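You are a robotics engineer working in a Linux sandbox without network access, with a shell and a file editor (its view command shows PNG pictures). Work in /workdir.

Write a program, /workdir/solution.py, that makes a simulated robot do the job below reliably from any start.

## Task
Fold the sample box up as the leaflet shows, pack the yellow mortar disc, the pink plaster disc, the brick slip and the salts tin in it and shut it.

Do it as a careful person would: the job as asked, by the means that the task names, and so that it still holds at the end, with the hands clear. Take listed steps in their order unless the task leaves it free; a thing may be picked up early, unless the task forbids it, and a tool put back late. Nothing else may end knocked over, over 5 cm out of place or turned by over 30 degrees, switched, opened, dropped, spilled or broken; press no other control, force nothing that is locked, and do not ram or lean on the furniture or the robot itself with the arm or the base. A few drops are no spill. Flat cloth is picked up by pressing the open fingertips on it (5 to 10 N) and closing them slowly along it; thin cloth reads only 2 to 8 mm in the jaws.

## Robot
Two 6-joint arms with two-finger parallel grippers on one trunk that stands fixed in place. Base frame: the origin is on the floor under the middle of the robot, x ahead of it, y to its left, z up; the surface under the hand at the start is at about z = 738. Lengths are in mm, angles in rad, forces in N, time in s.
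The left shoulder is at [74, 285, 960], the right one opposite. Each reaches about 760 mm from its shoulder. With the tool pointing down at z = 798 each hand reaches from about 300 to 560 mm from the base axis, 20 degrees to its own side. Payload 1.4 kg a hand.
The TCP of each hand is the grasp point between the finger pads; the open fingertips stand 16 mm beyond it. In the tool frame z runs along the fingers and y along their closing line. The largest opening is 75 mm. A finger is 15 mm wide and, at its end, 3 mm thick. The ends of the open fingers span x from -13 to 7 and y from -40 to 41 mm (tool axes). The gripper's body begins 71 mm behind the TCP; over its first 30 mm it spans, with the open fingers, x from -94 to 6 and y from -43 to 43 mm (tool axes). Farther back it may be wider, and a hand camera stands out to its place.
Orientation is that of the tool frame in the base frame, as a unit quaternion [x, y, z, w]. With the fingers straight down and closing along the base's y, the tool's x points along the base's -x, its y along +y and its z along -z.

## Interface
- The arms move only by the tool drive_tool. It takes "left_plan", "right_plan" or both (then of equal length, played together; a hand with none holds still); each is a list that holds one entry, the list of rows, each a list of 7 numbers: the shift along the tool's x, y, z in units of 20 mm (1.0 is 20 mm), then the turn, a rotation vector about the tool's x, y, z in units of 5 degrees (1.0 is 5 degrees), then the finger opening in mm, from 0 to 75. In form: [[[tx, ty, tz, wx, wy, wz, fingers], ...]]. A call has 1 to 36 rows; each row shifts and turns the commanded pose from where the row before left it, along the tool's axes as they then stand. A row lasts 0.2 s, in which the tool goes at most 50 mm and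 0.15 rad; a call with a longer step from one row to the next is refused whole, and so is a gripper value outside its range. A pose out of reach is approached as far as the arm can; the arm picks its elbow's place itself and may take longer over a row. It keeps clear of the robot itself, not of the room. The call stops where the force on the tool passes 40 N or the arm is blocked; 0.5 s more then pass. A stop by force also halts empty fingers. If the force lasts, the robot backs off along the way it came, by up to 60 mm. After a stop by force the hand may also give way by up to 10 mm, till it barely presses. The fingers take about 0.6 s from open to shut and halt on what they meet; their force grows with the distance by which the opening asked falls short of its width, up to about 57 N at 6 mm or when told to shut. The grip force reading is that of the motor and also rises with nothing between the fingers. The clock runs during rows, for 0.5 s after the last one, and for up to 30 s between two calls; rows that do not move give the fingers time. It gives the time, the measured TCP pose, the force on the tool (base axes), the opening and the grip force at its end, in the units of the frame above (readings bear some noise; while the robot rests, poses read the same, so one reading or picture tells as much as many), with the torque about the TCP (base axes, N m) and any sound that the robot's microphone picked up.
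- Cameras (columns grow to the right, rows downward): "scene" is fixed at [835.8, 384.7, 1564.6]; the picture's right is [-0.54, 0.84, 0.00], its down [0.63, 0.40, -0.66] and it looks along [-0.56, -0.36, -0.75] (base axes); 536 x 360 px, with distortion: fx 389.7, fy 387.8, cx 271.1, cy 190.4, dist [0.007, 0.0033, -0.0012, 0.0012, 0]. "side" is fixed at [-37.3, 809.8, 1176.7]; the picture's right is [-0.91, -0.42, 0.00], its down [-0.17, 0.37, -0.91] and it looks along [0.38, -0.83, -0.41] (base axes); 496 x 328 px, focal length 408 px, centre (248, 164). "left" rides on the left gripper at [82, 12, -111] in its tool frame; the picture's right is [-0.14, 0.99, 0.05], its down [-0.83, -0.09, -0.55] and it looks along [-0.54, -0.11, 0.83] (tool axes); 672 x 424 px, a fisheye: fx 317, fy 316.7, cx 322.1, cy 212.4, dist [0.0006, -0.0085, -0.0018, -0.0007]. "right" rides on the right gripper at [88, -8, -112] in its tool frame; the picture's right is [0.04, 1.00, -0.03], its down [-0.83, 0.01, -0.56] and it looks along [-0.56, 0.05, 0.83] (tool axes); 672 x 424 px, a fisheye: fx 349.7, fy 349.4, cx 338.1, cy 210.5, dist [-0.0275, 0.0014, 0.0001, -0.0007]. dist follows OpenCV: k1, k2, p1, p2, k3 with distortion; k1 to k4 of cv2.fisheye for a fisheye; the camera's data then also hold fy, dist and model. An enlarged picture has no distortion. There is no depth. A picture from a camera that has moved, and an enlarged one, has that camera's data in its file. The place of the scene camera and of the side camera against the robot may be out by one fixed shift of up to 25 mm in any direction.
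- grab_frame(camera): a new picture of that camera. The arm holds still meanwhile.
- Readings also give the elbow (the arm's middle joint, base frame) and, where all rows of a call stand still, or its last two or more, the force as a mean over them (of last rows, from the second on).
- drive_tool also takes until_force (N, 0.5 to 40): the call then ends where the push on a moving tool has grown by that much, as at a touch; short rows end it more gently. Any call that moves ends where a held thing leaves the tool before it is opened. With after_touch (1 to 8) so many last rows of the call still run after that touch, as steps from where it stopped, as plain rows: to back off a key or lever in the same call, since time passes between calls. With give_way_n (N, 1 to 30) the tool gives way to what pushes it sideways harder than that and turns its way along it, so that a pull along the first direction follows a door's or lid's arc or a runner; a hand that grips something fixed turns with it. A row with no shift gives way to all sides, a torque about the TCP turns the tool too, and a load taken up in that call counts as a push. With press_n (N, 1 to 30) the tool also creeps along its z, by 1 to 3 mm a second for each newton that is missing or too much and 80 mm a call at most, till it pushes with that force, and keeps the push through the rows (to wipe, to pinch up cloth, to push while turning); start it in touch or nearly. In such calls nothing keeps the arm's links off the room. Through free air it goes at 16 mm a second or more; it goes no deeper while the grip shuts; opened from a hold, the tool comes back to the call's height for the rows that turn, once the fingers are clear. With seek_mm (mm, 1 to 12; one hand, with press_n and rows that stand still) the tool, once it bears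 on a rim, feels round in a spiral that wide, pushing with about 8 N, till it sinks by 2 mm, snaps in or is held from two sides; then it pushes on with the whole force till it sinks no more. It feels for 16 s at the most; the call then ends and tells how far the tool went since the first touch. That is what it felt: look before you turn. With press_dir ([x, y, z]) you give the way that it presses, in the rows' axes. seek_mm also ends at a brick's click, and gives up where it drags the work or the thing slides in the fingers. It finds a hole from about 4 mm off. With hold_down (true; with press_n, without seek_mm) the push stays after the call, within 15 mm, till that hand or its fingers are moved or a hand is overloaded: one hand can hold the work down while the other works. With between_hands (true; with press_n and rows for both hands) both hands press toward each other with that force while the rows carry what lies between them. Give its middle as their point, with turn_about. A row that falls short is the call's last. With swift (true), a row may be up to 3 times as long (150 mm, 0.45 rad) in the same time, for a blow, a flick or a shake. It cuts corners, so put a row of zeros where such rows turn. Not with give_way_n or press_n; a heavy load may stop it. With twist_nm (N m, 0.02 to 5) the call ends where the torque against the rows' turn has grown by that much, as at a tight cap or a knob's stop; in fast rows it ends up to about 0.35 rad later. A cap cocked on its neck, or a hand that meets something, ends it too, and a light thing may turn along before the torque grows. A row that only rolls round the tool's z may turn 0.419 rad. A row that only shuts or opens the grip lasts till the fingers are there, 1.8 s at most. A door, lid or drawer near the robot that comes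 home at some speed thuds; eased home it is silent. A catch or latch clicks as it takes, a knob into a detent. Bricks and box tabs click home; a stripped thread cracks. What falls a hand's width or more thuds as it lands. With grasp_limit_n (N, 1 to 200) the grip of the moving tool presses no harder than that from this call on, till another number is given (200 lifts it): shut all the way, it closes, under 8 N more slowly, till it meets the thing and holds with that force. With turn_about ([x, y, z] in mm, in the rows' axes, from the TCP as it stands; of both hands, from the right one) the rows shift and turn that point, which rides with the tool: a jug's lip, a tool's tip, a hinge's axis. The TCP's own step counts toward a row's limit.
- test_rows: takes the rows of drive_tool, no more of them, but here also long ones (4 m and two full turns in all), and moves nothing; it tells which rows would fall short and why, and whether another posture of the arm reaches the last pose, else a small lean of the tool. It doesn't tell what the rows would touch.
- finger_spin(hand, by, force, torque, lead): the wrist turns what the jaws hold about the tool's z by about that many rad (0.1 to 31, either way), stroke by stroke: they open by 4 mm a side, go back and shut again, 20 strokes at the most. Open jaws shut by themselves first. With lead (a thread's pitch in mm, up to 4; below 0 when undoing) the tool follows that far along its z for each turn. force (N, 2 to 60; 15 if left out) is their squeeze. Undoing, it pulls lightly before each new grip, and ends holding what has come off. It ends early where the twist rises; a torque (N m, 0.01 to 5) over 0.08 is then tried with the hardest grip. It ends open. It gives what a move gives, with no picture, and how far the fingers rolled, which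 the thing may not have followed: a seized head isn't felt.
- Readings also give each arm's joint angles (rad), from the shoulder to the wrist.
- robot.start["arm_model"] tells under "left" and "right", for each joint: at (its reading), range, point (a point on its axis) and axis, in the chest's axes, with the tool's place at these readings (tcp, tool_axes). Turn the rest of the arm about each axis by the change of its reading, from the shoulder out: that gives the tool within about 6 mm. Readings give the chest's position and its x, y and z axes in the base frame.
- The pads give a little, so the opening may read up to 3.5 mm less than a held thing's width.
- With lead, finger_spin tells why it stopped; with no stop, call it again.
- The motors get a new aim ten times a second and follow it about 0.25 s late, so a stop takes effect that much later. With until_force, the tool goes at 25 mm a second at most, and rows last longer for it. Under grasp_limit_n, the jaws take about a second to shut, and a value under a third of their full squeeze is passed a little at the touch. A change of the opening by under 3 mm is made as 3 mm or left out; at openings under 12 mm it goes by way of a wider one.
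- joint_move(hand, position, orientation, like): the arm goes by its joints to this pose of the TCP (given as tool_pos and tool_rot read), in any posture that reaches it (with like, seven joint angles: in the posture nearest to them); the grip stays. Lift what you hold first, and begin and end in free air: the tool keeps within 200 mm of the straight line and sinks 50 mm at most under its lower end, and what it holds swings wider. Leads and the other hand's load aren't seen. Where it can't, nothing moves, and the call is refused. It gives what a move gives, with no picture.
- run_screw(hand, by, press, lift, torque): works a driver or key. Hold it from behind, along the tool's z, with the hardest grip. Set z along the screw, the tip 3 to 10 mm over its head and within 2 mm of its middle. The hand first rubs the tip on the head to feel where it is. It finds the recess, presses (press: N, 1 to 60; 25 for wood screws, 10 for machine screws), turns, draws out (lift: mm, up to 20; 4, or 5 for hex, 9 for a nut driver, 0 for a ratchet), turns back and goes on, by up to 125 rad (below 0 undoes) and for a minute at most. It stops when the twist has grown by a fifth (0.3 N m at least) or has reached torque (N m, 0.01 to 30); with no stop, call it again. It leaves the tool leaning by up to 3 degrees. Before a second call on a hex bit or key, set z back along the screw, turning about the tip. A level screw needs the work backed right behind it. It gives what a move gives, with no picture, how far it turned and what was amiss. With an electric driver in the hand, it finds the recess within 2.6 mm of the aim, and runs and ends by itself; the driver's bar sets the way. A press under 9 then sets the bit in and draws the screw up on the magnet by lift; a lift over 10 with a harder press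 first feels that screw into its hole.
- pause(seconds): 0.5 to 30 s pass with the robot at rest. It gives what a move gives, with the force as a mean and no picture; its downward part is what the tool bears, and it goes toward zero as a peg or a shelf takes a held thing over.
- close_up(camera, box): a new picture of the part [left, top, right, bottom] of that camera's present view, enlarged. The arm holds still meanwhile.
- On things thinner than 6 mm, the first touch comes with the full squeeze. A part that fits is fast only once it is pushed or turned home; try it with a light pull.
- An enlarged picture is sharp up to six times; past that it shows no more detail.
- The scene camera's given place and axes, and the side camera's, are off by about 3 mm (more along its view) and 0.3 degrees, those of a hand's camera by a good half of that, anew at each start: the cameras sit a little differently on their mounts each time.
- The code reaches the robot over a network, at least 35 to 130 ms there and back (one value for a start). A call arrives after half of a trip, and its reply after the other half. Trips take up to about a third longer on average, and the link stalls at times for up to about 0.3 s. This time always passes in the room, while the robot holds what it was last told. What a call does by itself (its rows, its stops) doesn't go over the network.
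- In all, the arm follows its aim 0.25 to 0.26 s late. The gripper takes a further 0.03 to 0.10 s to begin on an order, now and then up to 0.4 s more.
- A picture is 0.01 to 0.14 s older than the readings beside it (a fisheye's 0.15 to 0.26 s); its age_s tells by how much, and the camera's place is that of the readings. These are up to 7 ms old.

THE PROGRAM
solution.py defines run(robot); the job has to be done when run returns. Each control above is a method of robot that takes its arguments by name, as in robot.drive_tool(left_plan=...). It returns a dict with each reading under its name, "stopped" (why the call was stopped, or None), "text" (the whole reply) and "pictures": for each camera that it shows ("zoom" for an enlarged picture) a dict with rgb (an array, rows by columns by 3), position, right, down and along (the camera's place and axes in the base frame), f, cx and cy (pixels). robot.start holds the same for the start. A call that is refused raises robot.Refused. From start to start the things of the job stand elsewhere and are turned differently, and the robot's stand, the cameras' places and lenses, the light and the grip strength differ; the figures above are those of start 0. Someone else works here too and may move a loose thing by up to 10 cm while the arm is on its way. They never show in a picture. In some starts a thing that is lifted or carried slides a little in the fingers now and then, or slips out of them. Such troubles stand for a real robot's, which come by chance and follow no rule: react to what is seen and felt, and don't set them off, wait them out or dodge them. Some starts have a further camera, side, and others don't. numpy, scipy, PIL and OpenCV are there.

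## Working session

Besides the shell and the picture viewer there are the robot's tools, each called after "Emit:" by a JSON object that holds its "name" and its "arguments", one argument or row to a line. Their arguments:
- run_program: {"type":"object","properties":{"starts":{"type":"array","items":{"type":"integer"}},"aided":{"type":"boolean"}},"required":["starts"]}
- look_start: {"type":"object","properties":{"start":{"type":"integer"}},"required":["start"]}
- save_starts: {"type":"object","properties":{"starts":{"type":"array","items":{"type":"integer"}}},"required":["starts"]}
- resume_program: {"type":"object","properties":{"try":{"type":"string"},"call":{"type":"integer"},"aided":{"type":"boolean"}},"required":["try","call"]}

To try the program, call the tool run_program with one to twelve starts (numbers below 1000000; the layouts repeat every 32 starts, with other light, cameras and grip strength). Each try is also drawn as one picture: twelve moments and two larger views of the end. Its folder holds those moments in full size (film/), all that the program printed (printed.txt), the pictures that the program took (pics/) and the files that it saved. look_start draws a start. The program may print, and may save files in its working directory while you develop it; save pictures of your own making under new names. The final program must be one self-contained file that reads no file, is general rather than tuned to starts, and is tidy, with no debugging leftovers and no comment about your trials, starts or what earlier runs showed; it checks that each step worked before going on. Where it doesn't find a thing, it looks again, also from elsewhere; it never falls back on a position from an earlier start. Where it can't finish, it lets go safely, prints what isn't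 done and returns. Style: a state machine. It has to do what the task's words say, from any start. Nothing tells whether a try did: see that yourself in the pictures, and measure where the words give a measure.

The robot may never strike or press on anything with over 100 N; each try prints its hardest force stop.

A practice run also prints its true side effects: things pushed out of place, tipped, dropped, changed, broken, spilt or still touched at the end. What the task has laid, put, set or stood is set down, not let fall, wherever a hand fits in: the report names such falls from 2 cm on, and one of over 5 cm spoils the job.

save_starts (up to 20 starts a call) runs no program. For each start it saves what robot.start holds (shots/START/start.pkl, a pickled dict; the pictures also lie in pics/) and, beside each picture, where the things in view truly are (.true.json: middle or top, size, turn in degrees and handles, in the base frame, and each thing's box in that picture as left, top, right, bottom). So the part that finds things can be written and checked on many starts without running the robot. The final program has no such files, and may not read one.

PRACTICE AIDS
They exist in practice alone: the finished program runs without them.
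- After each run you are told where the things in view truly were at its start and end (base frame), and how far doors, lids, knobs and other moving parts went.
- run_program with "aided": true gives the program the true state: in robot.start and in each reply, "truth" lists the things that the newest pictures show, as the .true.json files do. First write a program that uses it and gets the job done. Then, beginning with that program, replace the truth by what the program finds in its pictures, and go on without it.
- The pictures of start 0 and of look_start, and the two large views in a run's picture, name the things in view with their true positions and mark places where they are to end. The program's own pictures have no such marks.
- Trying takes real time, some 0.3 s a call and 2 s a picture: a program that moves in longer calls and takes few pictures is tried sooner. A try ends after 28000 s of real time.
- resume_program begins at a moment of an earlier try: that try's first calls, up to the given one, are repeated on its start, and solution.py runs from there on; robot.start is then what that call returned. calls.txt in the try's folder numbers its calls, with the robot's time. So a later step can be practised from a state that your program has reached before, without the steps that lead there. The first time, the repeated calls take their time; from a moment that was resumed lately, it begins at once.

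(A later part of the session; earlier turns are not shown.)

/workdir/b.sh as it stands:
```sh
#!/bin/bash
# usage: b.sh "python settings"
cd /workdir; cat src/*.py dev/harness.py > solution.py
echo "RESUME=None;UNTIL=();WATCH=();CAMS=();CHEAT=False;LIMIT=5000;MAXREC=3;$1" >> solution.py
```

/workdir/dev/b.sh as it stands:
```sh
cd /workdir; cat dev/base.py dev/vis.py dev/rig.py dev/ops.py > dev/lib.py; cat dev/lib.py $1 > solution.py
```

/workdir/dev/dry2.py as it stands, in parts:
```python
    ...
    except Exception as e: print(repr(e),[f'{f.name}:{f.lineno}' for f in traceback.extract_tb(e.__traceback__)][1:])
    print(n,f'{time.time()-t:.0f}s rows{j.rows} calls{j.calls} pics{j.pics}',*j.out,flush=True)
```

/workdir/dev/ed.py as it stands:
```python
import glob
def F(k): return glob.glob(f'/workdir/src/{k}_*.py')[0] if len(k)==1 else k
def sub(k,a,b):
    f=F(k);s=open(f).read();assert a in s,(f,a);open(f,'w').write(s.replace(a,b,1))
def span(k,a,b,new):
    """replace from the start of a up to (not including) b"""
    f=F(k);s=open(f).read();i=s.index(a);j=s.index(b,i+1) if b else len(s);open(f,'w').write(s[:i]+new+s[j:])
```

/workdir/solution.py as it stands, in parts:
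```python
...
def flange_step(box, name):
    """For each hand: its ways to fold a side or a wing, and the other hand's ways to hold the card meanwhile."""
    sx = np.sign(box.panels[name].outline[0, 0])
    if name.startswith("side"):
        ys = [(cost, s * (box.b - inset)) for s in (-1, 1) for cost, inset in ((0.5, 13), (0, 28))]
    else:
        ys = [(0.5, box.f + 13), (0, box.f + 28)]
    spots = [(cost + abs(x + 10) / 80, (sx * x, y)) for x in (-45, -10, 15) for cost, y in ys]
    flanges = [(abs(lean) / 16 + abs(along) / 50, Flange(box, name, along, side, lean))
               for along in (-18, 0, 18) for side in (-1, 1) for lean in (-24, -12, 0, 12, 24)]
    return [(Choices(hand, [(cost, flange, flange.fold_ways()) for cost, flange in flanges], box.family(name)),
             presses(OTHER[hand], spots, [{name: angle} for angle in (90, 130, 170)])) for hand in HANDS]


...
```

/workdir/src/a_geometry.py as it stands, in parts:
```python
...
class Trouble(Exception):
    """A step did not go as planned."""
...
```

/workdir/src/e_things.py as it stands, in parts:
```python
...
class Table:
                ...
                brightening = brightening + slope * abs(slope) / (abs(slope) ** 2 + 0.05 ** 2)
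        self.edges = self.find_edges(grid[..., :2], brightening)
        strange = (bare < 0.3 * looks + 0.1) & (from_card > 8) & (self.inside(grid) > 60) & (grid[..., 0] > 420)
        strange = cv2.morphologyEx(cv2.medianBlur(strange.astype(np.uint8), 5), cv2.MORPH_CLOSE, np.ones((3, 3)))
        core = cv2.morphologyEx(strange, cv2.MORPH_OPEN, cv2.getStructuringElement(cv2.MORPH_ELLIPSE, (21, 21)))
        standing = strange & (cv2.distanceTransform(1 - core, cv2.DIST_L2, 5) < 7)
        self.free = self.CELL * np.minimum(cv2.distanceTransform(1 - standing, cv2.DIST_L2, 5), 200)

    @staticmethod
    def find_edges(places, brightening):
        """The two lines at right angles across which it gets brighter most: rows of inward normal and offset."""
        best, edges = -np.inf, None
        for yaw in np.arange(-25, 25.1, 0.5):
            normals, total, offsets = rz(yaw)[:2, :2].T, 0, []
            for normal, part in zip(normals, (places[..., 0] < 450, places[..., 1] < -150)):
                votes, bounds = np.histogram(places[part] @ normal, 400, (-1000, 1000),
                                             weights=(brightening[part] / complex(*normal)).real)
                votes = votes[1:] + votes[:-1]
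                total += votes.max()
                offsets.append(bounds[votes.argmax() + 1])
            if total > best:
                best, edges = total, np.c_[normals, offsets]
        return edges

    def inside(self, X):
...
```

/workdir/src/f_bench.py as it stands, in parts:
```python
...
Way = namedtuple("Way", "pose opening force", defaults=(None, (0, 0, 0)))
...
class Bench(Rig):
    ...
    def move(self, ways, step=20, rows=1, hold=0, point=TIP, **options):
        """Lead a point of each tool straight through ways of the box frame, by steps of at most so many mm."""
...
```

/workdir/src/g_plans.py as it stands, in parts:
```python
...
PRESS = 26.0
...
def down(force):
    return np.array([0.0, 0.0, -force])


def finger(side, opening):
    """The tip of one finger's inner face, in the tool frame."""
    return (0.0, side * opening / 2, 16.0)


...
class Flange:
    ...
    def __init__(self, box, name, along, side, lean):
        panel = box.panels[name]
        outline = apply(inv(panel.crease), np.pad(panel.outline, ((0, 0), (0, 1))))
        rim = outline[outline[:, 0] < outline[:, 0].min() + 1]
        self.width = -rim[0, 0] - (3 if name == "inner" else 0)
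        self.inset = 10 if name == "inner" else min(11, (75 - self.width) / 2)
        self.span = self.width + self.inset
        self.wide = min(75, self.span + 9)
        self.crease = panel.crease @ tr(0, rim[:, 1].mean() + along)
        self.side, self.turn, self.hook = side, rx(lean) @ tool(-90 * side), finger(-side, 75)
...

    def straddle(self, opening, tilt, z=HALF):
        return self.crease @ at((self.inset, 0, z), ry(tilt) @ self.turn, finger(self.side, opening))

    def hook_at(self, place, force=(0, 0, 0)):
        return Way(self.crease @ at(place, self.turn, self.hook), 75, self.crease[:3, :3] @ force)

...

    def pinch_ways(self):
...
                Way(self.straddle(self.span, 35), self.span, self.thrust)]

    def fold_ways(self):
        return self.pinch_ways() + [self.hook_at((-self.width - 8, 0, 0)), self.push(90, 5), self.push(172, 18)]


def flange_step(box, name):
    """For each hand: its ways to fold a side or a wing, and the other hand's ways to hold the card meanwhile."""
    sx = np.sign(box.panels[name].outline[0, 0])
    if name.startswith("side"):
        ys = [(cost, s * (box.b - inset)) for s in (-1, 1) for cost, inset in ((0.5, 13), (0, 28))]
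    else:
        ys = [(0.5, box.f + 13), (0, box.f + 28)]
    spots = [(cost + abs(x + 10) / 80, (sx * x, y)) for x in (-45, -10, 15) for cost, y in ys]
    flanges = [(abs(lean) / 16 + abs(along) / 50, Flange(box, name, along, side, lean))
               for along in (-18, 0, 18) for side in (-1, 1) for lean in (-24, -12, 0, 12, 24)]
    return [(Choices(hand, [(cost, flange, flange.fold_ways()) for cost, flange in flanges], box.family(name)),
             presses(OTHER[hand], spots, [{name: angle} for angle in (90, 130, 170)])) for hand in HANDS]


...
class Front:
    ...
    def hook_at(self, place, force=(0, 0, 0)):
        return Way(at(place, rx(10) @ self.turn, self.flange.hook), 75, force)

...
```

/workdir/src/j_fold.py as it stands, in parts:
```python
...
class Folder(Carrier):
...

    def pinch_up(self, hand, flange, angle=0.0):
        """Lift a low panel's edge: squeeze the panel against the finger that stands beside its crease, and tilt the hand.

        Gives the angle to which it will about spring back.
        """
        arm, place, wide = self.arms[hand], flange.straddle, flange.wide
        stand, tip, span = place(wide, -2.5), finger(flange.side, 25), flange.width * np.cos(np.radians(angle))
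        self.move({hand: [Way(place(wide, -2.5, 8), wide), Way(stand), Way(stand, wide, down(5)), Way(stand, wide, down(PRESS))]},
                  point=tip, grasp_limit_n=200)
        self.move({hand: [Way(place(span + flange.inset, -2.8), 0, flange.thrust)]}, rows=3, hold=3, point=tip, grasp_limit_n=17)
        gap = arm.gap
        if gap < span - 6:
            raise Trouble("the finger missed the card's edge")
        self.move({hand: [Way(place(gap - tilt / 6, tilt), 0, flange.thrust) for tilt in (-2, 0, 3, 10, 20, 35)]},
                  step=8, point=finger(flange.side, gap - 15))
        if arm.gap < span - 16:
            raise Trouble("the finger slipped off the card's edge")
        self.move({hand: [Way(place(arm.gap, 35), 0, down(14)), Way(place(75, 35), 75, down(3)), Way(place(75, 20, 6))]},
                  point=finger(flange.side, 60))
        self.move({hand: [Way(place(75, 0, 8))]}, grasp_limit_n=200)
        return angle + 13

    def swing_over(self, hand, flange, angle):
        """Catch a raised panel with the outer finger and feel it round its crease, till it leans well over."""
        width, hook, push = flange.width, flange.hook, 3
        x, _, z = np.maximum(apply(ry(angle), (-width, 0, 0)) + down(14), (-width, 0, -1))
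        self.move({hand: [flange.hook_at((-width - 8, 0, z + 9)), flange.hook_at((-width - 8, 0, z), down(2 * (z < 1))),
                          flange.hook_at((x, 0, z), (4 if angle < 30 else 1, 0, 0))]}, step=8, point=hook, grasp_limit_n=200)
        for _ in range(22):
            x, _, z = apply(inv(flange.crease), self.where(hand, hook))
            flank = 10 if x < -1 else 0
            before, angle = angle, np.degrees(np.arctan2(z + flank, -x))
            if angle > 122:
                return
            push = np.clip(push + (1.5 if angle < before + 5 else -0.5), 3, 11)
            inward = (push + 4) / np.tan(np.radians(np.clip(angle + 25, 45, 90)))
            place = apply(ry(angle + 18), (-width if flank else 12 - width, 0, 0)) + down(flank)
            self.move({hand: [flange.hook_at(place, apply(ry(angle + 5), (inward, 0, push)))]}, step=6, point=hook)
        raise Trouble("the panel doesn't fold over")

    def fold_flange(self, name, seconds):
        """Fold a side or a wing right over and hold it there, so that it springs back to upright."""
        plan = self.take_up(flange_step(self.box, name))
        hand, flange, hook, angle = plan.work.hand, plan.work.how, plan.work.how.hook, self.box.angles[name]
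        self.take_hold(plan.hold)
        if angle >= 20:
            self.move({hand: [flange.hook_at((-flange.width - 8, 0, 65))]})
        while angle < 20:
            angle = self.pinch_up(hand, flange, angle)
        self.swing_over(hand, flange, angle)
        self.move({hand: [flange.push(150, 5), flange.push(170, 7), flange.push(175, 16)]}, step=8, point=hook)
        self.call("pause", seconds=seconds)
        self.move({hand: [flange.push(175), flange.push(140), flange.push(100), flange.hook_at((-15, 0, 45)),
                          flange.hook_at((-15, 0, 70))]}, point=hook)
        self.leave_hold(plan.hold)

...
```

```bash
cd /workdir && ./b.sh "CHEAT=True;RESUME=('063_start10',72)"; cat dev/x.py >> solution.py; sed -i 's/for lean in (-24, -12, 0, 12, 24)/for lean in (0,)/' solution.py
```

```text
(no output)
```

Emit:
{"name": "resume_program", "arguments": {
  "try": "063_start10",
  "call": 72,
  "aided": true
}}

```text
start 10: the program ran to its end; ended at 271 s after 80 calls; force stops 0; side effects: post box is still touched; picture: runs/067_start10/film.png
truly, at the start (base frame, mm): sample box middle [485.0, 269.0, 747.0], turned 14.0 degrees; yellow mortar disc middle [704.0, 51.0, 754.0], turned -86.0 degrees; sample box inside top [485.0, 270.0, 748.0], turned 14.0 degrees; pink plaster disc middle [478.0, -128.0, 754.0], turned 21.0 degrees; brick slip middle [542.0, 0.0, 755.0], turned 13.0 degrees; salts tin middle [417.0, 14.0, 755.0], turned 43.0 degrees; sample box left side middle [371.0, 239.0, 747.0], turned to 0.0 degrees (shut 90.0, open 0.0); sample box left front ear middle [400.0, 126.0, 747.0], turned to -0.0 degrees (shut 90.0, open 0.0); sample box left back ear middle [341.0, 353.0, 747.0], turned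 to 0.0 degrees (shut 90.0, open 0.0); sample box front wall middle [515.0, 154.0, 747.0], turned to -0.0 degrees (shut 90.0, open 0.0); sample box wall top middle [522.0, 126.0, 747.0], turned to -0.0 degrees (shut 90.0, open 0.0); sample box inner wall middle [529.0, 99.0, 747.0], turned to -0.0 degrees (shut 90.0, open 0.0); sample box back wall middle [456.0, 383.0, 747.0], turned to -0.0 degrees (shut 90.0, open 0.0); sample box left lid wing middle [322.0, 469.0, 747.0], turned to 0.0 degrees (shut 90.0, open 0.0); sample box right side middle [600.0, 298.0, 747.0], turned to 0.0 degrees (shut 90.0, open 0.0); sample box lid middle [428.0, 492.0, 747.0], turned to 0.0 degrees (shut 90.0, open 0.0)
truly, at the end (base frame, mm): sample box middle [390.0, 224.0, 747.0], turned 16.0 degrees; yellow mortar disc middle [704.0, 51.0, 754.0], turned -86.0 degrees; sample box inside top [389.0, 226.0, 748.0], turned 16.0 degrees; pink plaster disc middle [478.0, -128.0, 754.0], turned 21.0 degrees; brick slip middle [542.0, 0.0, 755.0], turned 13.0 degrees; salts tin middle [444.0, -225.0, 755.0], turned 14.0 degrees; sample box right side middle [503.0, 256.0, 755.0], turned to 19.3 degrees (shut 90.0, open 0.0); sample box front wall middle [422.0, 111.0, 747.0], turned to 0.1 degrees (shut 90.0, open 0.0); sample box wall top middle [430.0, 83.0, 747.0], turned to 0.0 degrees (shut 90.0, open 0.0); sample box left front ear middle [308.0, 79.0, 747.0], turned to 0.0 degrees (shut 90.0, open 0.0); sample box inner wall middle [438.0, 55.0, 747.0], turned to -0.0 degrees (shut 90.0, open 0.0); sample box right back ear middle [470.0, 370.0, 755.0], turned to 0.0 degrees (shut 90.0, open 0.0); sample box left side middle [276.0, 192.0, 747.0], turned to 0.0 degrees (shut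 90.0, open 0.0); sample box right front ear middle [534.0, 144.0, 755.0], turned to 0.0 degrees (shut 90.0, open 0.0); sample box back wall middle [358.0, 338.0, 747.0], turned to -0.0 degrees (shut 90.0, open 0.0); sample box right lid wing middle [430.0, 480.0, 747.0], turned to 0.0 degrees (shut 90.0, open 0.0)
truly, parts that move: sample box left side turns from 90 (shut) to 0 (open) degrees: 0 at the start, 0 to 0 on the way, 0 at the end; sample box left front ear turns from 90 (shut) to 0 (open) degrees: -0 at the start, -0 to -0 on the way, 0 at the end; sample box left back ear turns from 90 (shut) to 0 (open) degrees: 0 at the start, 0 to 0 on the way, 0 at the end; sample box front wall turns from 90 (shut) to 0 (open) degrees: -0 at the start, -0 to 0.1 on the way, 0.1 at the end; sample box wall top turns from 90 (shut) to 0 (open) degrees: -0 at the start, -0 to -0 on the way, 0 at the end; sample box inner wall turns from 90 (shut) to 0 (open) degrees: -0 at the start, -0 to -0 on the way, -0 at the end; sample box back wall turns from 90 (shut) to 0 (open) degrees: -0 at the start, -0 to -0 on the way, -0 at the end; sample box left lid wing turns from 90 (shut) to 0 (open) degrees: 0 at the start, 0 to 0 on the way, 0 at the end
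left 1 50.91702802787485 [  0.  -0. -57.]
59.7 | 0: a4 g59 1 | 4: a8 g59 5 | 8: a13 g59 9 | 13: a19 g59 14 | 18: a6 g37 12
59.1 | 0: a10 g59 1 | 4: a15 g59 5 | 8: a20 g58 9 | 13: a25 g57 14 | 18: a28 g48 16 | 24: a33 g48 21 | 30: a40 g48 25 | 35: a45 g48 28
152 done real=116 {}
```

```bash
cd /workdir && cat > dev/p1.py <<'EOF'
import sys;sys.path.insert(0,'dev')
from ed import *
span('j','    def pinch_up(','    def swing_over(','''    def pinch_up(self, hand, flange):
        """Lift a flat panel's edge: squeeze the panel against the finger that stands beside its crease, and tilt the hand.

        Where the edge slips off the finger, the crease has given a little, and the next go is easier.
        """
        arm, place, wide = self.arms[hand], flange.straddle, flange.wide
        stand, tip = place(wide, -2.5), finger(flange.side, 25)
        for _ in range(4):
            self.move({hand: [Way(place(wide, -2.5, 8), wide), Way(stand), Way(stand, wide, down(5)), Way(stand, wide, down(PRESS))]},
                      point=tip, grasp_limit_n=200)
            self.move({hand: [Way(place(flange.span, -2.8), 0, down(PRESS))]}, rows=3, hold=3, point=tip, grasp_limit_n=16)
            tilt = 0
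            for tilts, squeeze in (((-2, 0, 2, 4, 6), 16), ((8, 10, 12, 13), 20), ((15, 18, 24, 35), 25)):
                if arm.gap > flange.width - 9:
                    ways = [Way(place(arm.gap - (t - tilt) / 6, t), 0, flange.press(t)) for t in tilts]
                    self.move({hand: ways}, step=6, hold=2, point=finger(flange.side, arm.gap - 15), loose=True, grasp_limit_n=squeeze)
                    tilt = tilts[-1]
            lifted = arm.gap > flange.width - 11
            self.move({hand: [Way(place(arm.gap, tilt), 0, down(14)), Way(place(75, tilt), 75, down(3)), Way(place(75, tilt / 2, 6))]},
                      point=finger(flange.side, 60), loose=True, grasp_limit_n=14)
            self.move({hand: [Way(place(75, 0, 8))]}, grasp_limit_n=200)
            if not tilt:
                raise Trouble("the finger missed the card's edge")
            if lifted:
                return
        raise Trouble("the card's edge keeps slipping off the finger")

''')
sub('j','''        if angle >= 20:
            self.move({hand: [flange.hook_at((-flange.width - 8, 0, 65))]})
        while angle < 20:
            angle = self.pinch_up(hand, flange, angle)
        self.swing_over(hand, flange, angle)
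''','''        if angle < 11:
            self.pinch_up(hand, flange)
        else:
            self.move({hand: [flange.hook_at((-flange.width - 8, 0, 65))]})
        self.swing_over(hand, flange, max(angle, 14))
''')
sub('g','''        self.thrust = down(PRESS) + 0 * self.crease[:3, 0]
''','')
span('g','    def pinch_ways(','    def fold_ways(','''    @staticmethod
    def press(tilt):
        return down(np.interp(tilt, (13, 35), (PRESS, 18)))

    def pinch_ways(self):
        return [Way(self.straddle(self.wide, -2.5, 65), self.wide), Way(self.straddle(self.wide, -2.5), 75, down(PRESS)),
                *(Way(self.straddle(self.span, tilt), self.span, self.press(tilt)) for tilt in (15, 35))]

''')
sub('g','abs(lean) / 16 + abs(along) / 50','(lean / 14) ** 2 + abs(along) / 50')
sub('g','(-24, -12, 0, 12, 24)]','(-20, -10, 0, 10, 20)]')
EOF
python3 dev/p1.py; sed -i 's/^    print(n,f/    pickle.dump(freeze({k:v for k,v in j.__dict__.items() if k!="robot"}),open(f"\/tmp\/dry{n}.pkl","wb"))\n    print(n,f/' dev/dry2.py; (python3 dev/dry2.py 0 1 2 > dev/o1.txt &  python3 dev/dry2.py 10 5 13 > dev/o2.txt; wait); sed 's/\(PA [a-z0-9]* \)\1\+/\1... /' dev/o1.txt dev/o2.txt | cut -c1-330
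```

```text
0 85s rows3159 calls343 pics83 SU SI pir0 brr0 FLATl415,-0,15 SI yer0 Dl385,-50,10 SI EA EA EA EA Dl490,-0,10 EA FR BA WI Dr490,-125,10 WI Dr520,-125,30 WI LI Dr505,-125,10 LI PA brr10 PA yer10 PA pir10 PA sar10 PA SH FI
1 77s rows3221 calls347 pics83 SU SI brr10 SI Dl385,200,-10 SI EA EA EA EA Dl460,175,-0 EA FR pir0 Dl430,75,0 BA WI Dl355,25,-10 WI sar0 Dl370,-25,10 WI LI Dl430,-25,0 LI PA brr0 PA yer10 PA pir0 PA sar10 PA SH FI
2 73s rows2945 calls336 pics79 SU SI brr0 FLATl430,125,-1 SI yer0 Dl340,75,-0 SI EA EA EA sar0 Dl460,75,0 EA EA FR BA WI Dl460,-75,0 WI Dr430,-75,10 WI LI PA brr10 PA yer10 PA pir46 PA sar10 PA SH FI
Trouble('the right hand finds no clear way') ['pack:89', 'draw_near:26', 'draw_near:141', 'arrive:27', 'travel:121', 'route:111']
10 84s rows2719 calls300 pics72 SU SI pir0 brr30 sar0 FLATl430,0,14 SI Dl385,-25,10 SI EA EA EA EA Dl460,25,0 EA FR BA WI Dl460,-50,-0 WI Dl430,-50,10 WI LI PA brr0 PA pir10 PA sar10 PA RAKEye
5 60s rows3164 calls342 pics83 SU SI SI sar0 Dl400,25,20 SI EA EA EA Dl460,25,-0 EA pir0 Dl355,25,-0 EA FR Dl385,25,-0 BA WI Dr460,-100,-0 WI brr0 Dr430,-175,10 WI LI PA brr0 PA yer10 PA pir10 PA sar10 PA SH FI
13 43s rows3179 calls340 pics76 SU SI SI yer0 pir0 brr0 Dl340,100,-20 SI EA EA EA sar20 Dl445,100,-0 EA EA FR BA WI Dl460,-50,-0 WI Dr475,-50,20 WI LI PA brr0 PA yer10 PA pir10 PA sar30 PA SH FI
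```

```bash
cd /workdir && ./b.sh "CHEAT=True;MAXREC=3;LIMIT=1800"
```

```text
(no output)
```

Emit:
{"name": "run_program", "arguments": {
  "starts": [0,1,2,5],
  "aided": true
}}

```text
start 0: the program ran to its end; ended at 1059 s after 485 calls; force stops 0; side effects: none; picture: runs/068_start0/film.png
truly, at the start (base frame, mm): sample box middle [411.0, 42.0, 740.0], turned 15.0 degrees; yellow mortar disc middle [455.0, -254.0, 747.0], turned 60.0 degrees; sample box inside top [411.0, 44.0, 741.0], turned 15.0 degrees; pink plaster disc middle [247.0, -174.0, 747.0], turned -177.0 degrees; brick slip middle [371.0, -262.0, 747.0], turned 89.0 degrees; salts tin middle [307.0, -386.0, 748.0], turned 97.0 degrees; sample box left side middle [290.0, 10.0, 740.0], turned to 0.0 degrees (shut 90.0, open 0.0); sample box left back ear middle [261.0, 122.0, 740.0], turned to 0.0 degrees (shut 90.0, open 0.0); sample box left front ear middle [319.0, -101.0, 740.0], turned to -0.0 degrees (shut 90.0, open 0.0); sample box back wall middle [381.0, 156.0, 740.0], turned to -0.0 degrees (shut 90.0, open 0.0); sample box front wall middle [441.0, -71.0, 740.0], turned to -0.0 degrees (shut 90.0, open 0.0); sample box left lid wing middle [241.0, 239.0, 740.0], turned to 0.0 degrees (shut 90.0, open 0.0); sample box wall top middle [449.0, -102.0, 740.0], turned to -0.0 degrees (shut 90.0, open 0.0); sample box inner wall middle [457.0, -132.0, 740.0], turned to -0.0 degrees (shut 90.0, open 0.0); sample box lid middle [353.0, 264.0, 740.0], turned to 0.0 degrees (shut 90.0, open 0.0); sample box right side middle [533.0, 74.0, 740.0], turned to 0.0 degrees (shut 90.0, open 0.0)
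truly, at the end (base frame, mm): sample box middle [406.0, -62.0, 740.0], turned -3.0 degrees; yellow mortar disc middle [453.0, -451.0, 747.0], turned 31.0 degrees; sample box inside top [406.0, -60.0, 741.0], turned -3.0 degrees; pink plaster disc middle [351.0, -477.0, 747.0], turned 122.0 degrees; brick slip middle [250.0, -479.0, 747.0], turned 27.0 degrees; salts tin middle [307.0, -386.0, 748.0], turned 97.0 degrees; sample box inner wall middle [401.0, -187.0, 773.0], turned to 93.3 degrees (shut 90.0, open 0.0); sample box right front ear middle [472.0, -152.0, 770.0], turned to 88.7 degrees (shut 90.0, open 0.0); sample box left front ear middle [335.0, -140.0, 767.0], turned to 100.1 degrees (shut 90.0, open 0.0); sample box front wall middle [401.0, -179.0, 746.0], turned to 12.4 degrees (shut 90.0, open 0.0); sample box left side middle [309.0, -58.0, 768.0], turned to 90.8 degrees (shut 90.0, open 0.0); sample box right side middle [506.0, -67.0, 768.0], turned to 85.7 degrees (shut 90.0, open 0.0); sample box lid middle [417.0, 167.0, 740.0], turned to 0.0 degrees (shut 90.0, open 0.0); sample box wall top middle [400.0, -208.0, 755.0], turned to 40.1 degrees (shut 90.0, open 0.0); sample box right back ear middle [480.0, 18.0, 770.0], turned to 94.7 degrees (shut 90.0, open 0.0); sample box back wall middle [412.0, 55.0, 740.0], turned to -0.0 degrees (shut 90.0, open 0.0)
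truly, parts that move: sample box left side turns from 90 (shut) to 0 (open) degrees: 0 at the start, 0 to 158 on the way, 90.8 at the end; sample box left back ear turns from 90 (shut) to 0 (open) degrees: 0 at the start, -68.9 to 172 on the way, 99 at the end; sample box left front ear turns from 90 (shut) to 0 (open) degrees: -0 at the start, -64.1 to 172 on the way, 100.1 at the end; sample box back wall turns from 90 (shut) to 0 (open) degrees: -0 at the start, -0.7 to 0.4 on the way, -0 at the end; sample box front wall turns from 90 (shut) to 0 (open) degrees: -0 at the start, -0.1 to 90.6 on the way, 12.4 at the end; sample box left lid wing turns from 90 (shut) to 0 (open) degrees: 0 at the start, 0 to 0 on the way, 0 at the end; sample box wall top turns from 90 (shut) to 0 (open) degrees: -0 at the start, -0.5 to 74.4 on the way, 40.1 at the end; sample box inner wall turns from 90 (shut) to 0 (open) degrees: -0 at the start, -0 to 154 on the way, 93.3 at the end
front: the card's edge keeps slipping off the finger
GiveUp('locking the front wall failed 4 times') ['front:1920', 'attempt:1890']
485 front real=896 {'e front earL': 2, 'he back earL': 2, 'e front wall': 5}

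start 1: the program ran to its end; ended at 93 s after 46 calls; force stops 0; side effects: none; picture: runs/068_start1/film.png
truly, at the start (base frame, mm): sample box middle [336.0, 193.0, 741.0], turned 17.0 degrees; yellow mortar disc middle [358.0, -335.0, 749.0], turned 167.0 degrees; sample box inside top [336.0, 194.0, 743.0], turned 17.0 degrees; pink plaster disc middle [448.0, -155.0, 749.0], turned -20.0 degrees; brick slip middle [455.0, 5.0, 752.0], turned 9.0 degrees; salts tin middle [271.0, -141.0, 750.0], turned -53.0 degrees; sample box front wall middle [372.0, 76.0, 741.0], turned to -0.0 degrees (shut 90.0, open 0.0); sample box left front ear middle [260.0, 46.0, 742.0], turned to -0.0 degrees (shut 90.0, open 0.0); sample box wall top middle [381.0, 47.0, 741.0], turned to -0.0 degrees (shut 90.0, open 0.0); sample box inner wall middle [390.0, 18.0, 741.0], turned to -0.0 degrees (shut 90.0, open 0.0); sample box left side middle [225.0, 158.0, 742.0], turned to -0.0 degrees (shut 90.0, open 0.0); sample box right front ear middle [482.0, 114.0, 741.0], turned to 0.0 degrees (shut 90.0, open 0.0); sample box right side middle [447.0, 227.0, 741.0], turned to 0.0 degrees (shut 90.0, open 0.0); sample box back wall middle [300.0, 309.0, 741.0], turned to 0.0 degrees (shut 90.0, open 0.0); sample box left back ear middle [190.0, 273.0, 742.0], turned to -0.0 degrees (shut 90.0, open 0.0); sample box right back ear middle [412.0, 341.0, 741.0], turned to 0.0 degrees (shut 90.0, open 0.0)
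truly, at the end (base frame, mm): sample box middle [336.0, 193.0, 741.0], turned 17.0 degrees; yellow mortar disc middle [358.0, -335.0, 749.0], turned 167.0 degrees; sample box inside top [336.0, 194.0, 743.0], turned 17.0 degrees; pink plaster disc middle [448.0, -155.0, 749.0], turned -20.0 degrees; brick slip middle [455.0, 5.0, 752.0], turned 9.0 degrees; salts tin middle [271.0, -141.0, 750.0], turned -53.0 degrees; sample box front wall middle [372.0, 76.0, 741.0], turned to -0.0 degrees (shut 90.0, open 0.0); sample box wall top middle [381.0, 47.0, 741.0], turned to -0.0 degrees (shut 90.0, open 0.0); sample box inner wall middle [390.0, 18.0, 741.0], turned to -0.0 degrees (shut 90.0, open 0.0); sample box back wall middle [300.0, 309.0, 741.0], turned to 0.0 degrees (shut 90.0, open 0.0); sample box lid middle [266.0, 420.0, 741.0], turned to 0.0 degrees (shut 90.0, open 0.0); sample box right front ear middle [482.0, 114.0, 741.0], turned to 0.0 degrees (shut 90.0, open 0.0); sample box right lid wing middle [366.0, 455.0, 741.0], turned to 0.0 degrees (shut 90.0, open 0.0); sample box right back ear middle [412.0, 341.0, 741.0], turned to 0.0 degrees (shut 90.0, open 0.0); sample box left front ear middle [260.0, 46.0, 742.0], turned to -0.0 degrees (shut 90.0, open 0.0); sample box right side middle [447.0, 227.0, 741.0], turned to 0.0 degrees (shut 90.0, open 0.0)
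truly, parts that move: sample box front wall turns from 90 (shut) to 0 (open) degrees: -0 at the start, -0 to -0 on the way, -0 at the end; sample box left front ear turns from 90 (shut) to 0 (open) degrees: -0 at the start, -0 to -0 on the way, -0 at the end; sample box wall top turns from 90 (shut) to 0 (open) degrees: -0 at the start, -0 to -0 on the way, -0 at the end; sample box inner wall turns from 90 (shut) to 0 (open) degrees: -0 at the start, -0 to -0 on the way, -0 at the end; sample box left side turns from 90 (shut) to 0 (open) degrees: -0 at the start, -0 to -0 on the way, -0 at the end; sample box right front ear turns from 90 (shut) to 0 (open) degrees: 0 at the start, 0 to 0 on the way, 0 at the end; sample box right side turns from 90 (shut) to 0 (open) degrees: 0 at the start, 0 to 0 on the way, 0 at the end; sample box back wall turns from 90 (shut) to 0 (open) degrees: 0 at the start, 0 to 0 on the way, 0 at the end
survey: the left hand finds no clear way
ValueError('matmul: Input operand 0 does not have enough dimensions (has 0, gufunc core with signature (n?,k),(k,m?)->(n?,m?) requires 1)') ['recover:1975', 'observe:1448', 'track:2054']
46 recover real=61 {}

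start 2: the program ran to its end; ended at 685 s after 276 calls; force stops 0; side effects: none; picture: runs/068_start2/film.png
truly, at the start (base frame, mm): sample box middle [398.0, 148.0, 740.0], turned -1.0 degrees; yellow mortar disc middle [419.0, -169.0, 747.0], turned 104.0 degrees; sample box inside top [398.0, 149.0, 741.0], turned -1.0 degrees; pink plaster disc middle [603.0, -43.0, 747.0], turned 130.0 degrees; brick slip middle [482.0, -92.0, 747.0], turned -38.0 degrees; salts tin middle [546.0, -139.0, 748.0], turned -129.0 degrees; sample box left side middle [280.0, 149.0, 740.0], turned to 0.0 degrees (shut 90.0, open 0.0); sample box left front ear middle [279.0, 29.0, 740.0], turned to -0.0 degrees (shut 90.0, open 0.0); sample box front wall middle [397.0, 26.0, 740.0], turned to -0.0 degrees (shut 90.0, open 0.0); sample box wall top middle [397.0, -3.0, 740.0], turned to -0.0 degrees (shut 90.0, open 0.0); sample box inner wall middle [397.0, -31.0, 740.0], turned to -0.0 degrees (shut 90.0, open 0.0); sample box left back ear middle [281.0, 270.0, 740.0], turned to 0.0 degrees (shut 90.0, open 0.0); sample box back wall middle [400.0, 269.0, 740.0], turned to -0.0 degrees (shut 90.0, open 0.0); sample box right side middle [517.0, 147.0, 740.0], turned to 0.0 degrees (shut 90.0, open 0.0); sample box right front ear middle [516.0, 26.0, 740.0], turned to -0.0 degrees (shut 90.0, open 0.0); sample box right back ear middle [518.0, 267.0, 740.0], turned to 0.0 degrees (shut 90.0, open 0.0)
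truly, at the end (base frame, mm): sample box middle [424.0, 101.0, 740.0], turned 3.0 degrees; yellow mortar disc middle [419.0, -169.0, 747.0], turned 104.0 degrees; sample box inside top [424.0, 103.0, 741.0], turned 3.0 degrees; pink plaster disc middle [427.0, -360.0, 747.0], turned 101.0 degrees; brick slip middle [529.0, -342.0, 747.0], turned -67.0 degrees; salts tin middle [400.0, -259.0, 748.0], turned -130.0 degrees; sample box left side middle [306.0, 95.0, 740.0], turned to 0.0 degrees (shut 90.0, open 0.0); sample box lid middle [413.0, 338.0, 740.0], turned to 0.0 degrees (shut 90.0, open 0.0); sample box right back ear middle [515.0, 226.0, 765.0], turned to -1.2 degrees (shut 90.0, open 0.0); sample box left front ear middle [312.0, -25.0, 740.0], turned to 0.1 degrees (shut 90.0, open 0.0); sample box back wall middle [419.0, 222.0, 740.0], turned to -0.0 degrees (shut 90.0, open 0.0); sample box front wall middle [430.0, -20.0, 740.0], turned to 0.1 degrees (shut 90.0, open 0.0); sample box wall top middle [432.0, -50.0, 740.0], turned to -0.0 degrees (shut 90.0, open 0.0); sample box left lid wing middle [305.0, 336.0, 740.0], turned to 0.0 degrees (shut 90.0, open 0.0); sample box right lid wing middle [521.0, 346.0, 740.0], turned to 0.0 degrees (shut 90.0, open 0.0); sample box right side middle [520.0, 105.0, 765.0], turned to 83.2 degrees (shut 90.0, open 0.0)
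truly, parts that move: sample box left side turns from 90 (shut) to 0 (open) degrees: 0 at the start, 0 to 0.1 on the way, 0 at the end; sample box left front ear turns from 90 (shut) to 0 (open) degrees: -0 at the start, -0 to 0.1 on the way, 0.1 at the end; sample box front wall turns from 90 (shut) to 0 (open) degrees: -0 at the start, -0 to 0.2 on the way, 0.1 at the end; sample box wall top turns from 90 (shut) to 0 (open) degrees: -0 at the start, -0 to -0 on the way, -0 at the end; sample box inner wall turns from 90 (shut) to 0 (open) degrees: -0 at the start, -0 to -0 on the way, -0 at the end; sample box left back ear turns from 90 (shut) to 0 (open) degrees: 0 at the start, 0 to 0 on the way, 0 at the end; sample box back wall turns from 90 (shut) to 0 (open) degrees: -0 at the start, -0.3 to -0 on the way, -0 at the end; sample box right side turns from 90 (shut) to 0 (open) degrees: 0 at the start, 0 to 139.6 on the way, 83.2 at the end
sides: the card's edge keeps slipping off the finger
GiveUp('folding the sideR failed 5 times') ['sides:1908', 'flanges:1903', 'attempt:1890']
276 sides real=607 {'ng the sideR': 6}

start 5: the program ran to its end; ended at 1417 s after 663 calls; force stops 0; side effects: none; picture: runs/068_start5/film.png
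truly, at the start (base frame, mm): sample box middle [354.0, 36.0, 734.0], turned 17.0 degrees; yellow mortar disc middle [345.0, -464.0, 742.0], turned -93.0 degrees; sample box inside top [354.0, 38.0, 735.0], turned 17.0 degrees; pink plaster disc middle [269.0, -212.0, 742.0], turned 38.0 degrees; brick slip middle [338.0, -301.0, 741.0], turned -80.0 degrees; salts tin middle [379.0, -228.0, 741.0], turned -31.0 degrees; sample box left side middle [233.0, 0.0, 734.0], turned to 0.0 degrees (shut 90.0, open 0.0); sample box left front ear middle [270.0, -120.0, 734.0], turned to -0.0 degrees (shut 90.0, open 0.0); sample box left back ear middle [197.0, 119.0, 734.0], turned to 0.0 degrees (shut 90.0, open 0.0); sample box front wall middle [391.0, -86.0, 734.0], turned to -0.0 degrees (shut 90.0, open 0.0); sample box back wall middle [317.0, 158.0, 734.0], turned to -0.0 degrees (shut 90.0, open 0.0); sample box wall top middle [400.0, -116.0, 734.0], turned to -0.0 degrees (shut 90.0, open 0.0); sample box inner wall middle [409.0, -145.0, 734.0], turned to -0.0 degrees (shut 90.0, open 0.0); sample box right side middle [475.0, 73.0, 734.0], turned to 0.0 degrees (shut 90.0, open 0.0); sample box right front ear middle [511.0, -47.0, 734.0], turned to -0.0 degrees (shut 90.0, open 0.0); sample box right back ear middle [438.0, 193.0, 734.0], turned to 0.0 degrees (shut 90.0, open 0.0)
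truly, at the end (base frame, mm): sample box middle [466.0, -34.0, 734.0], turned -1.0 degrees; yellow mortar disc middle [413.0, 22.0, 745.0], turned -19.0 degrees; sample box inside top [466.0, -32.0, 735.0], turned -1.0 degrees; pink plaster disc middle [411.0, -80.0, 745.0], turned 36.0 degrees; brick slip middle [513.0, -72.0, 744.0], turned -91.0 degrees; salts tin middle [511.0, 25.0, 744.0], turned -33.0 degrees; sample box left front ear middle [396.0, -129.0, 762.0], turned to 89.6 degrees (shut 90.0, open 0.0); sample box wall top middle [464.0, -130.0, 791.0], turned to 79.3 degrees (shut 90.0, open 0.0); sample box lid flap middle [465.0, -122.0, 779.0], turned to 91.0 degrees (shut 90.0, open 0.0); sample box front wall middle [464.0, -133.0, 762.0], turned to 89.6 degrees (shut 90.0, open 0.0); sample box inner wall middle [465.0, -126.0, 764.0], turned to 99.9 degrees (shut 90.0, open 0.0); sample box left back ear middle [399.0, 61.0, 762.0], turned to 94.4 degrees (shut 90.0, open 0.0); sample box left lid wing middle [378.0, -31.0, 775.0], turned to 103.3 degrees (shut 90.0, open 0.0); sample box left side middle [368.0, -32.0, 762.0], turned to 88.8 degrees (shut 90.0, open 0.0); sample box back wall middle [468.0, 66.0, 762.0], turned to 88.1 degrees (shut 90.0, open 0.0); sample box right front ear middle [533.0, -131.0, 763.0], turned to 89.6 degrees (shut 90.0, open 0.0)
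truly, parts that move: sample box left side turns from 90 (shut) to 0 (open) degrees: 0 at the start, 0 to 158.7 on the way, 88.8 at the end; sample box left front ear turns from 90 (shut) to 0 (open) degrees: -0 at the start, -65.3 to 172 on the way, 89.6 at the end; sample box left back ear turns from 90 (shut) to 0 (open) degrees: 0 at the start, -71.1 to 172 on the way, 94.4 at the end; sample box front wall turns from 90 (shut) to 0 (open) degrees: -0 at the start, -0.1 to 90.7 on the way, 89.6 at the end; sample box back wall turns from 90 (shut) to 0 (open) degrees: -0 at the start, -0.3 to 90.6 on the way, 88.1 at the end; sample box wall top turns from 90 (shut) to 0 (open) degrees: -0 at the start, -0.8 to 97.1 on the way, 79.3 at the end; sample box inner wall turns from 90 (shut) to 0 (open) degrees: -0 at the start, -0 to 110.7 on the way, 99.9 at the end; sample box right side turns from 90 (shut) to 0 (open) degrees: 0 at the start, 0 to 144.7 on the way, 88.8 at the end
pack: the right hand fell short of its way
663 done real=1171 {'ng the sideL': 2, 'cing the box': 2, 'packing': 8}
```

View /workdir/runs/068_start5/film.png

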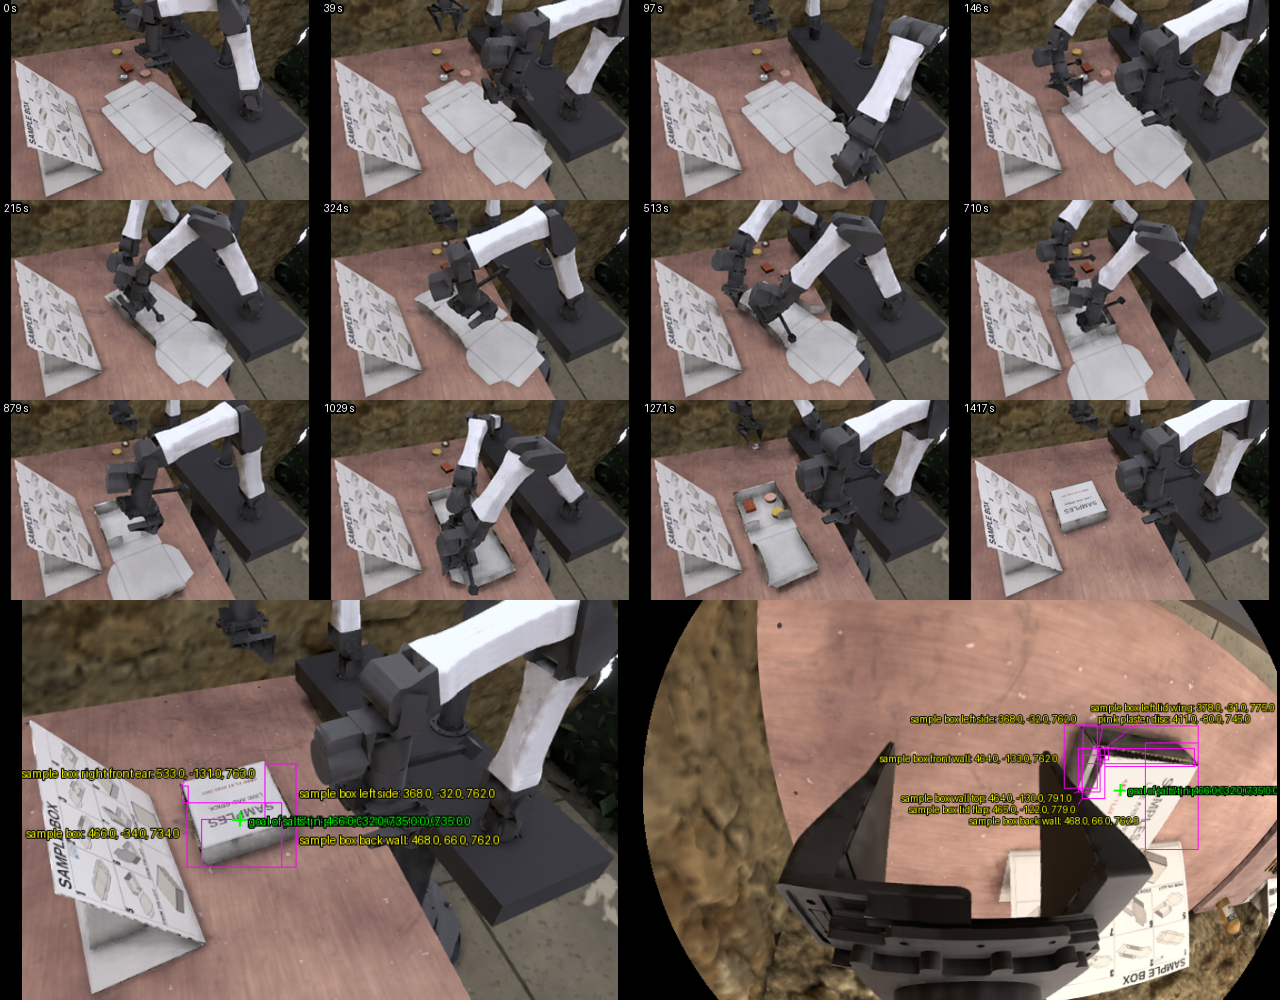

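```bash
cd /workdir && grep -v "transfer\|rise\|samples\|leave_hold\|let_go" runs/068_start2/log.txt | cut -c1-110 | sed -n '3,200p' | awk '!/swing_over/ || NR%2==0' | head -85
```

```text
74 === sides t=159 real=104
74 plan -0.5 left [430. 100.] 0 MOVE 25s
125 track [391. 155.] 0 | 
126  take_hold+5 l[-2 59 -2] e[-2 -1 -3] o0 
127  slide+5 l[ 50 -10  -1] e[-4  8 -2] o0  box[ 45. -59.  -1.]
128  slide+7 l[ 51 -14   0] e[-4  4 -1] o0  box[ 45. -59.  -1.]
134 track [437.  96.] -1 | 
139 track [437.  96.] -1 | 
140  take_hold+5 l[-2 59 -2] e[-2 -1 -4] o0 
141  slide+5 l[-14  67   0] e[-4  0 -2] o0  box[-10.   7.   1.]
142  slide+7 l[-13  66   1] e[-3  0 -1] o0  box[-10.   7.   1.]
148 track [427. 102.] 0 | 
148 plan 0.3 left [427. 102.] 0 here 1s
153 track [427. 102.] 0 | 
154  take_hold+5 r[-49 -85   2] e[-4 -2 -3] o0 
155  pinch_up+8 l[103   1  -5] e[-2  1 -5] o71 
156  pinch_up+10 l[100   1  -4] e[-1  1 -4] o60 
157  pinch_up+15 l[89  1 -2] e[ 0  1 -4] o60 sideR=10
158  pinch_up+15 l[83  1 -4] e[-6  1 -8] o30 sideR=1
159  pinch_up+18 l[94  0  4] e[ 4  0 -3] o75 
160  pinch_up+20 l[121  -2   4] e[ 1 -2 -4] o75 
161  pinch_up+8 l[106   0  -5] e[ 1  0 -5] o71 
162  pinch_up+10 l[101   1  -4] e[ 1  1 -5] o59 
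163  pinch_up+15 l[91  0 -2] e[ 2  0 -4] o59 sideR=11
164  pinch_up+15 l[97  2 -2] e[ 8  2 -4] o47 sideR=18
165  pinch_up+15 l[ 85   5 -10] e[ -2   4 -15] o0 sideR=1
166  pinch_up+18 l[91 -1  5] e[ 2 -1 -3] o75 sideR=6
167  pinch_up+20 l[120  -1   4] e[ 0 -1 -4] o75 
168  pinch_up+8 l[106  -1  -5] e[ 0 -1 -5] o71 
169  pinch_up+10 l[102   1  -4] e[ 1  1 -5] o57 
170  pinch_up+15 l[95  2 -2] e[ 6  2 -4] o51 sideR=17
171  pinch_up+15 l[99  1 -1] e[10  1 -3] o48 sideR=25
172  pinch_up+15 l[100   0  11] e[13  0  7] o34 sideR=51
173  pinch_up+18 l[90  0  6] e[ 1  0 -3] o75 sideR=22
174  pinch_up+20 l[121  -1   5] e[ 1 -1 -3] o75 
175  pinch_up+8 l[106   1  -5] e[ 1  1 -5] o71 
176  pinch_up+10 l[101   2  -4] e[ 0  2 -4] o54 
177  pinch_up+15 l[95  2 -2] e[ 6  2 -4] o46 sideR=33
178  pinch_up+15 l[98  2 -1] e[ 9  2 -3] o45 sideR=41
179  pinch_up+15 l[92 -1 12] e[ 5 -1  8] o29 sideR=74
180  pinch_up+18 l[90  0  6] e[ 1  0 -3] o75 sideR=34
181  pinch_up+20 l[120   0   5] e[ 1  0 -3] o75 
!! sides: the card's edge keeps slipping off the finger
181 === recover t=381 real=311
190 track [426. 103.] 0 sideR:0 feR:0 beR:0/0 | 
190 === sides t=397 real=322
190 plan 0.3 left [426. 103.] 0 here 22s
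195 track [426. 103.] 0 | 
196  take_hold+5 r[-49 -85   2] e[-4 -2 -2] o0 
197  fold_flange+8 l[113   0  59] e[-2  0 -6] o75 
199  swing_over+15 l[105   0  19] e[-26   0  -1] o75 sideR=73
201  swing_over+15 l[89  6 29] e[ 8  5 -9] o75 sideR=92 box[-4.  3.  2.]
203  swing_over+15 l[84  8 29] e[ 9  7 -7] o75 sideR=99 box[-5.  3.  3.]
205  swing_over+15 l[79  7 27] e[10  7 -4] o75 sideR=109 box[-6.  3.  3.]
207  swing_over+15 l[70  7 21] e[ 6  6 -6] o75 sideR=130 box[-6.  3.  3.]
208  fold_flange+10 l[76  6  8] e[22  5  0] o75 sideR=135 box[-6.  3.  3.]
210  fold_flange+12 l[108   0  66] e[ 0  0 -4] o75 sideR=80 box[-6.  4.  3.]
217 track [420. 107.] 3 sideR:80/80 feR:0 beR:-1/-1 | 
217 === sides t=483 real=413
217 plan 1.0 left [420. 107.] 3 here 1s
222 track [420. 107.] 3 | 
223  take_hold+5 r[-13 -84   3] e[-3 -1 -1] o0 
224  fold_flange+8 l[114  19  61] e[-1  1 -4] o75 
226  swing_over+15 l[75 21 35] e[-8  3 -4] o75 sideR=120
228  fold_flange+10 l[75 19 10] e[21  0  2] o75 sideR=138 feR=-6 beR=-6
230  fold_flange+12 l[108  17  64] e[ 0 -1 -5] o75 sideR=82 feR=-1 beR=-1
237 track [420. 107.] 3 sideR:82/82 feR:-1 beR:-1/-1 | 
237 === sides t=551 real=481
237 plan 1.0 left [420. 107.] 3 here 1s
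242 track [420. 107.] 3 | 
243  take_hold+5 r[-13 -85   3] e[-3 -2 -1] o0 
244  fold_flange+8 l[113  19  59] e[-1  1 -6] o75 
245  swing_over+4 l[96 20 31] e[-4  2 -5] o75 sideR=86
247  fold_flange+10 l[74 18 10] e[20  0  3] o75 sideR=138 feR=-6 beR=-5
249  fold_flange+12 l[108  17  65] e[ 0 -1 -4] o75 sideR=82 feR=-1 beR=-1
256 track [419. 107.] 4 sideR:82/82 feR:-1 beR:-1/-1 | 
256 === sides t=617 real=547
256 plan 1.5 left [419. 107.] 4 here 0s
261 track [419. 107.] 4 | 
262  take_hold+5 r[-12 -86   4] e[-2 -3 -1] o0 
263  fold_flange+8 l[115  19  59] e[ 0  1 -6] o75 
264  swing_over+4 l[97 21 31] e[-4  3 -5] o75 sideR=87
266  swing_over+15 l[65 22 28] e[2 4 3] o75 sideR=136
267  fold_flange+10 l[75 17 11] e[21 -1  4] o75 sideR=139 feR=-8 beR=-8
269  fold_flange+12 l[108  18  63] e[-1  0 -6] o75 sideR=83 feR=-1 beR=-1
```

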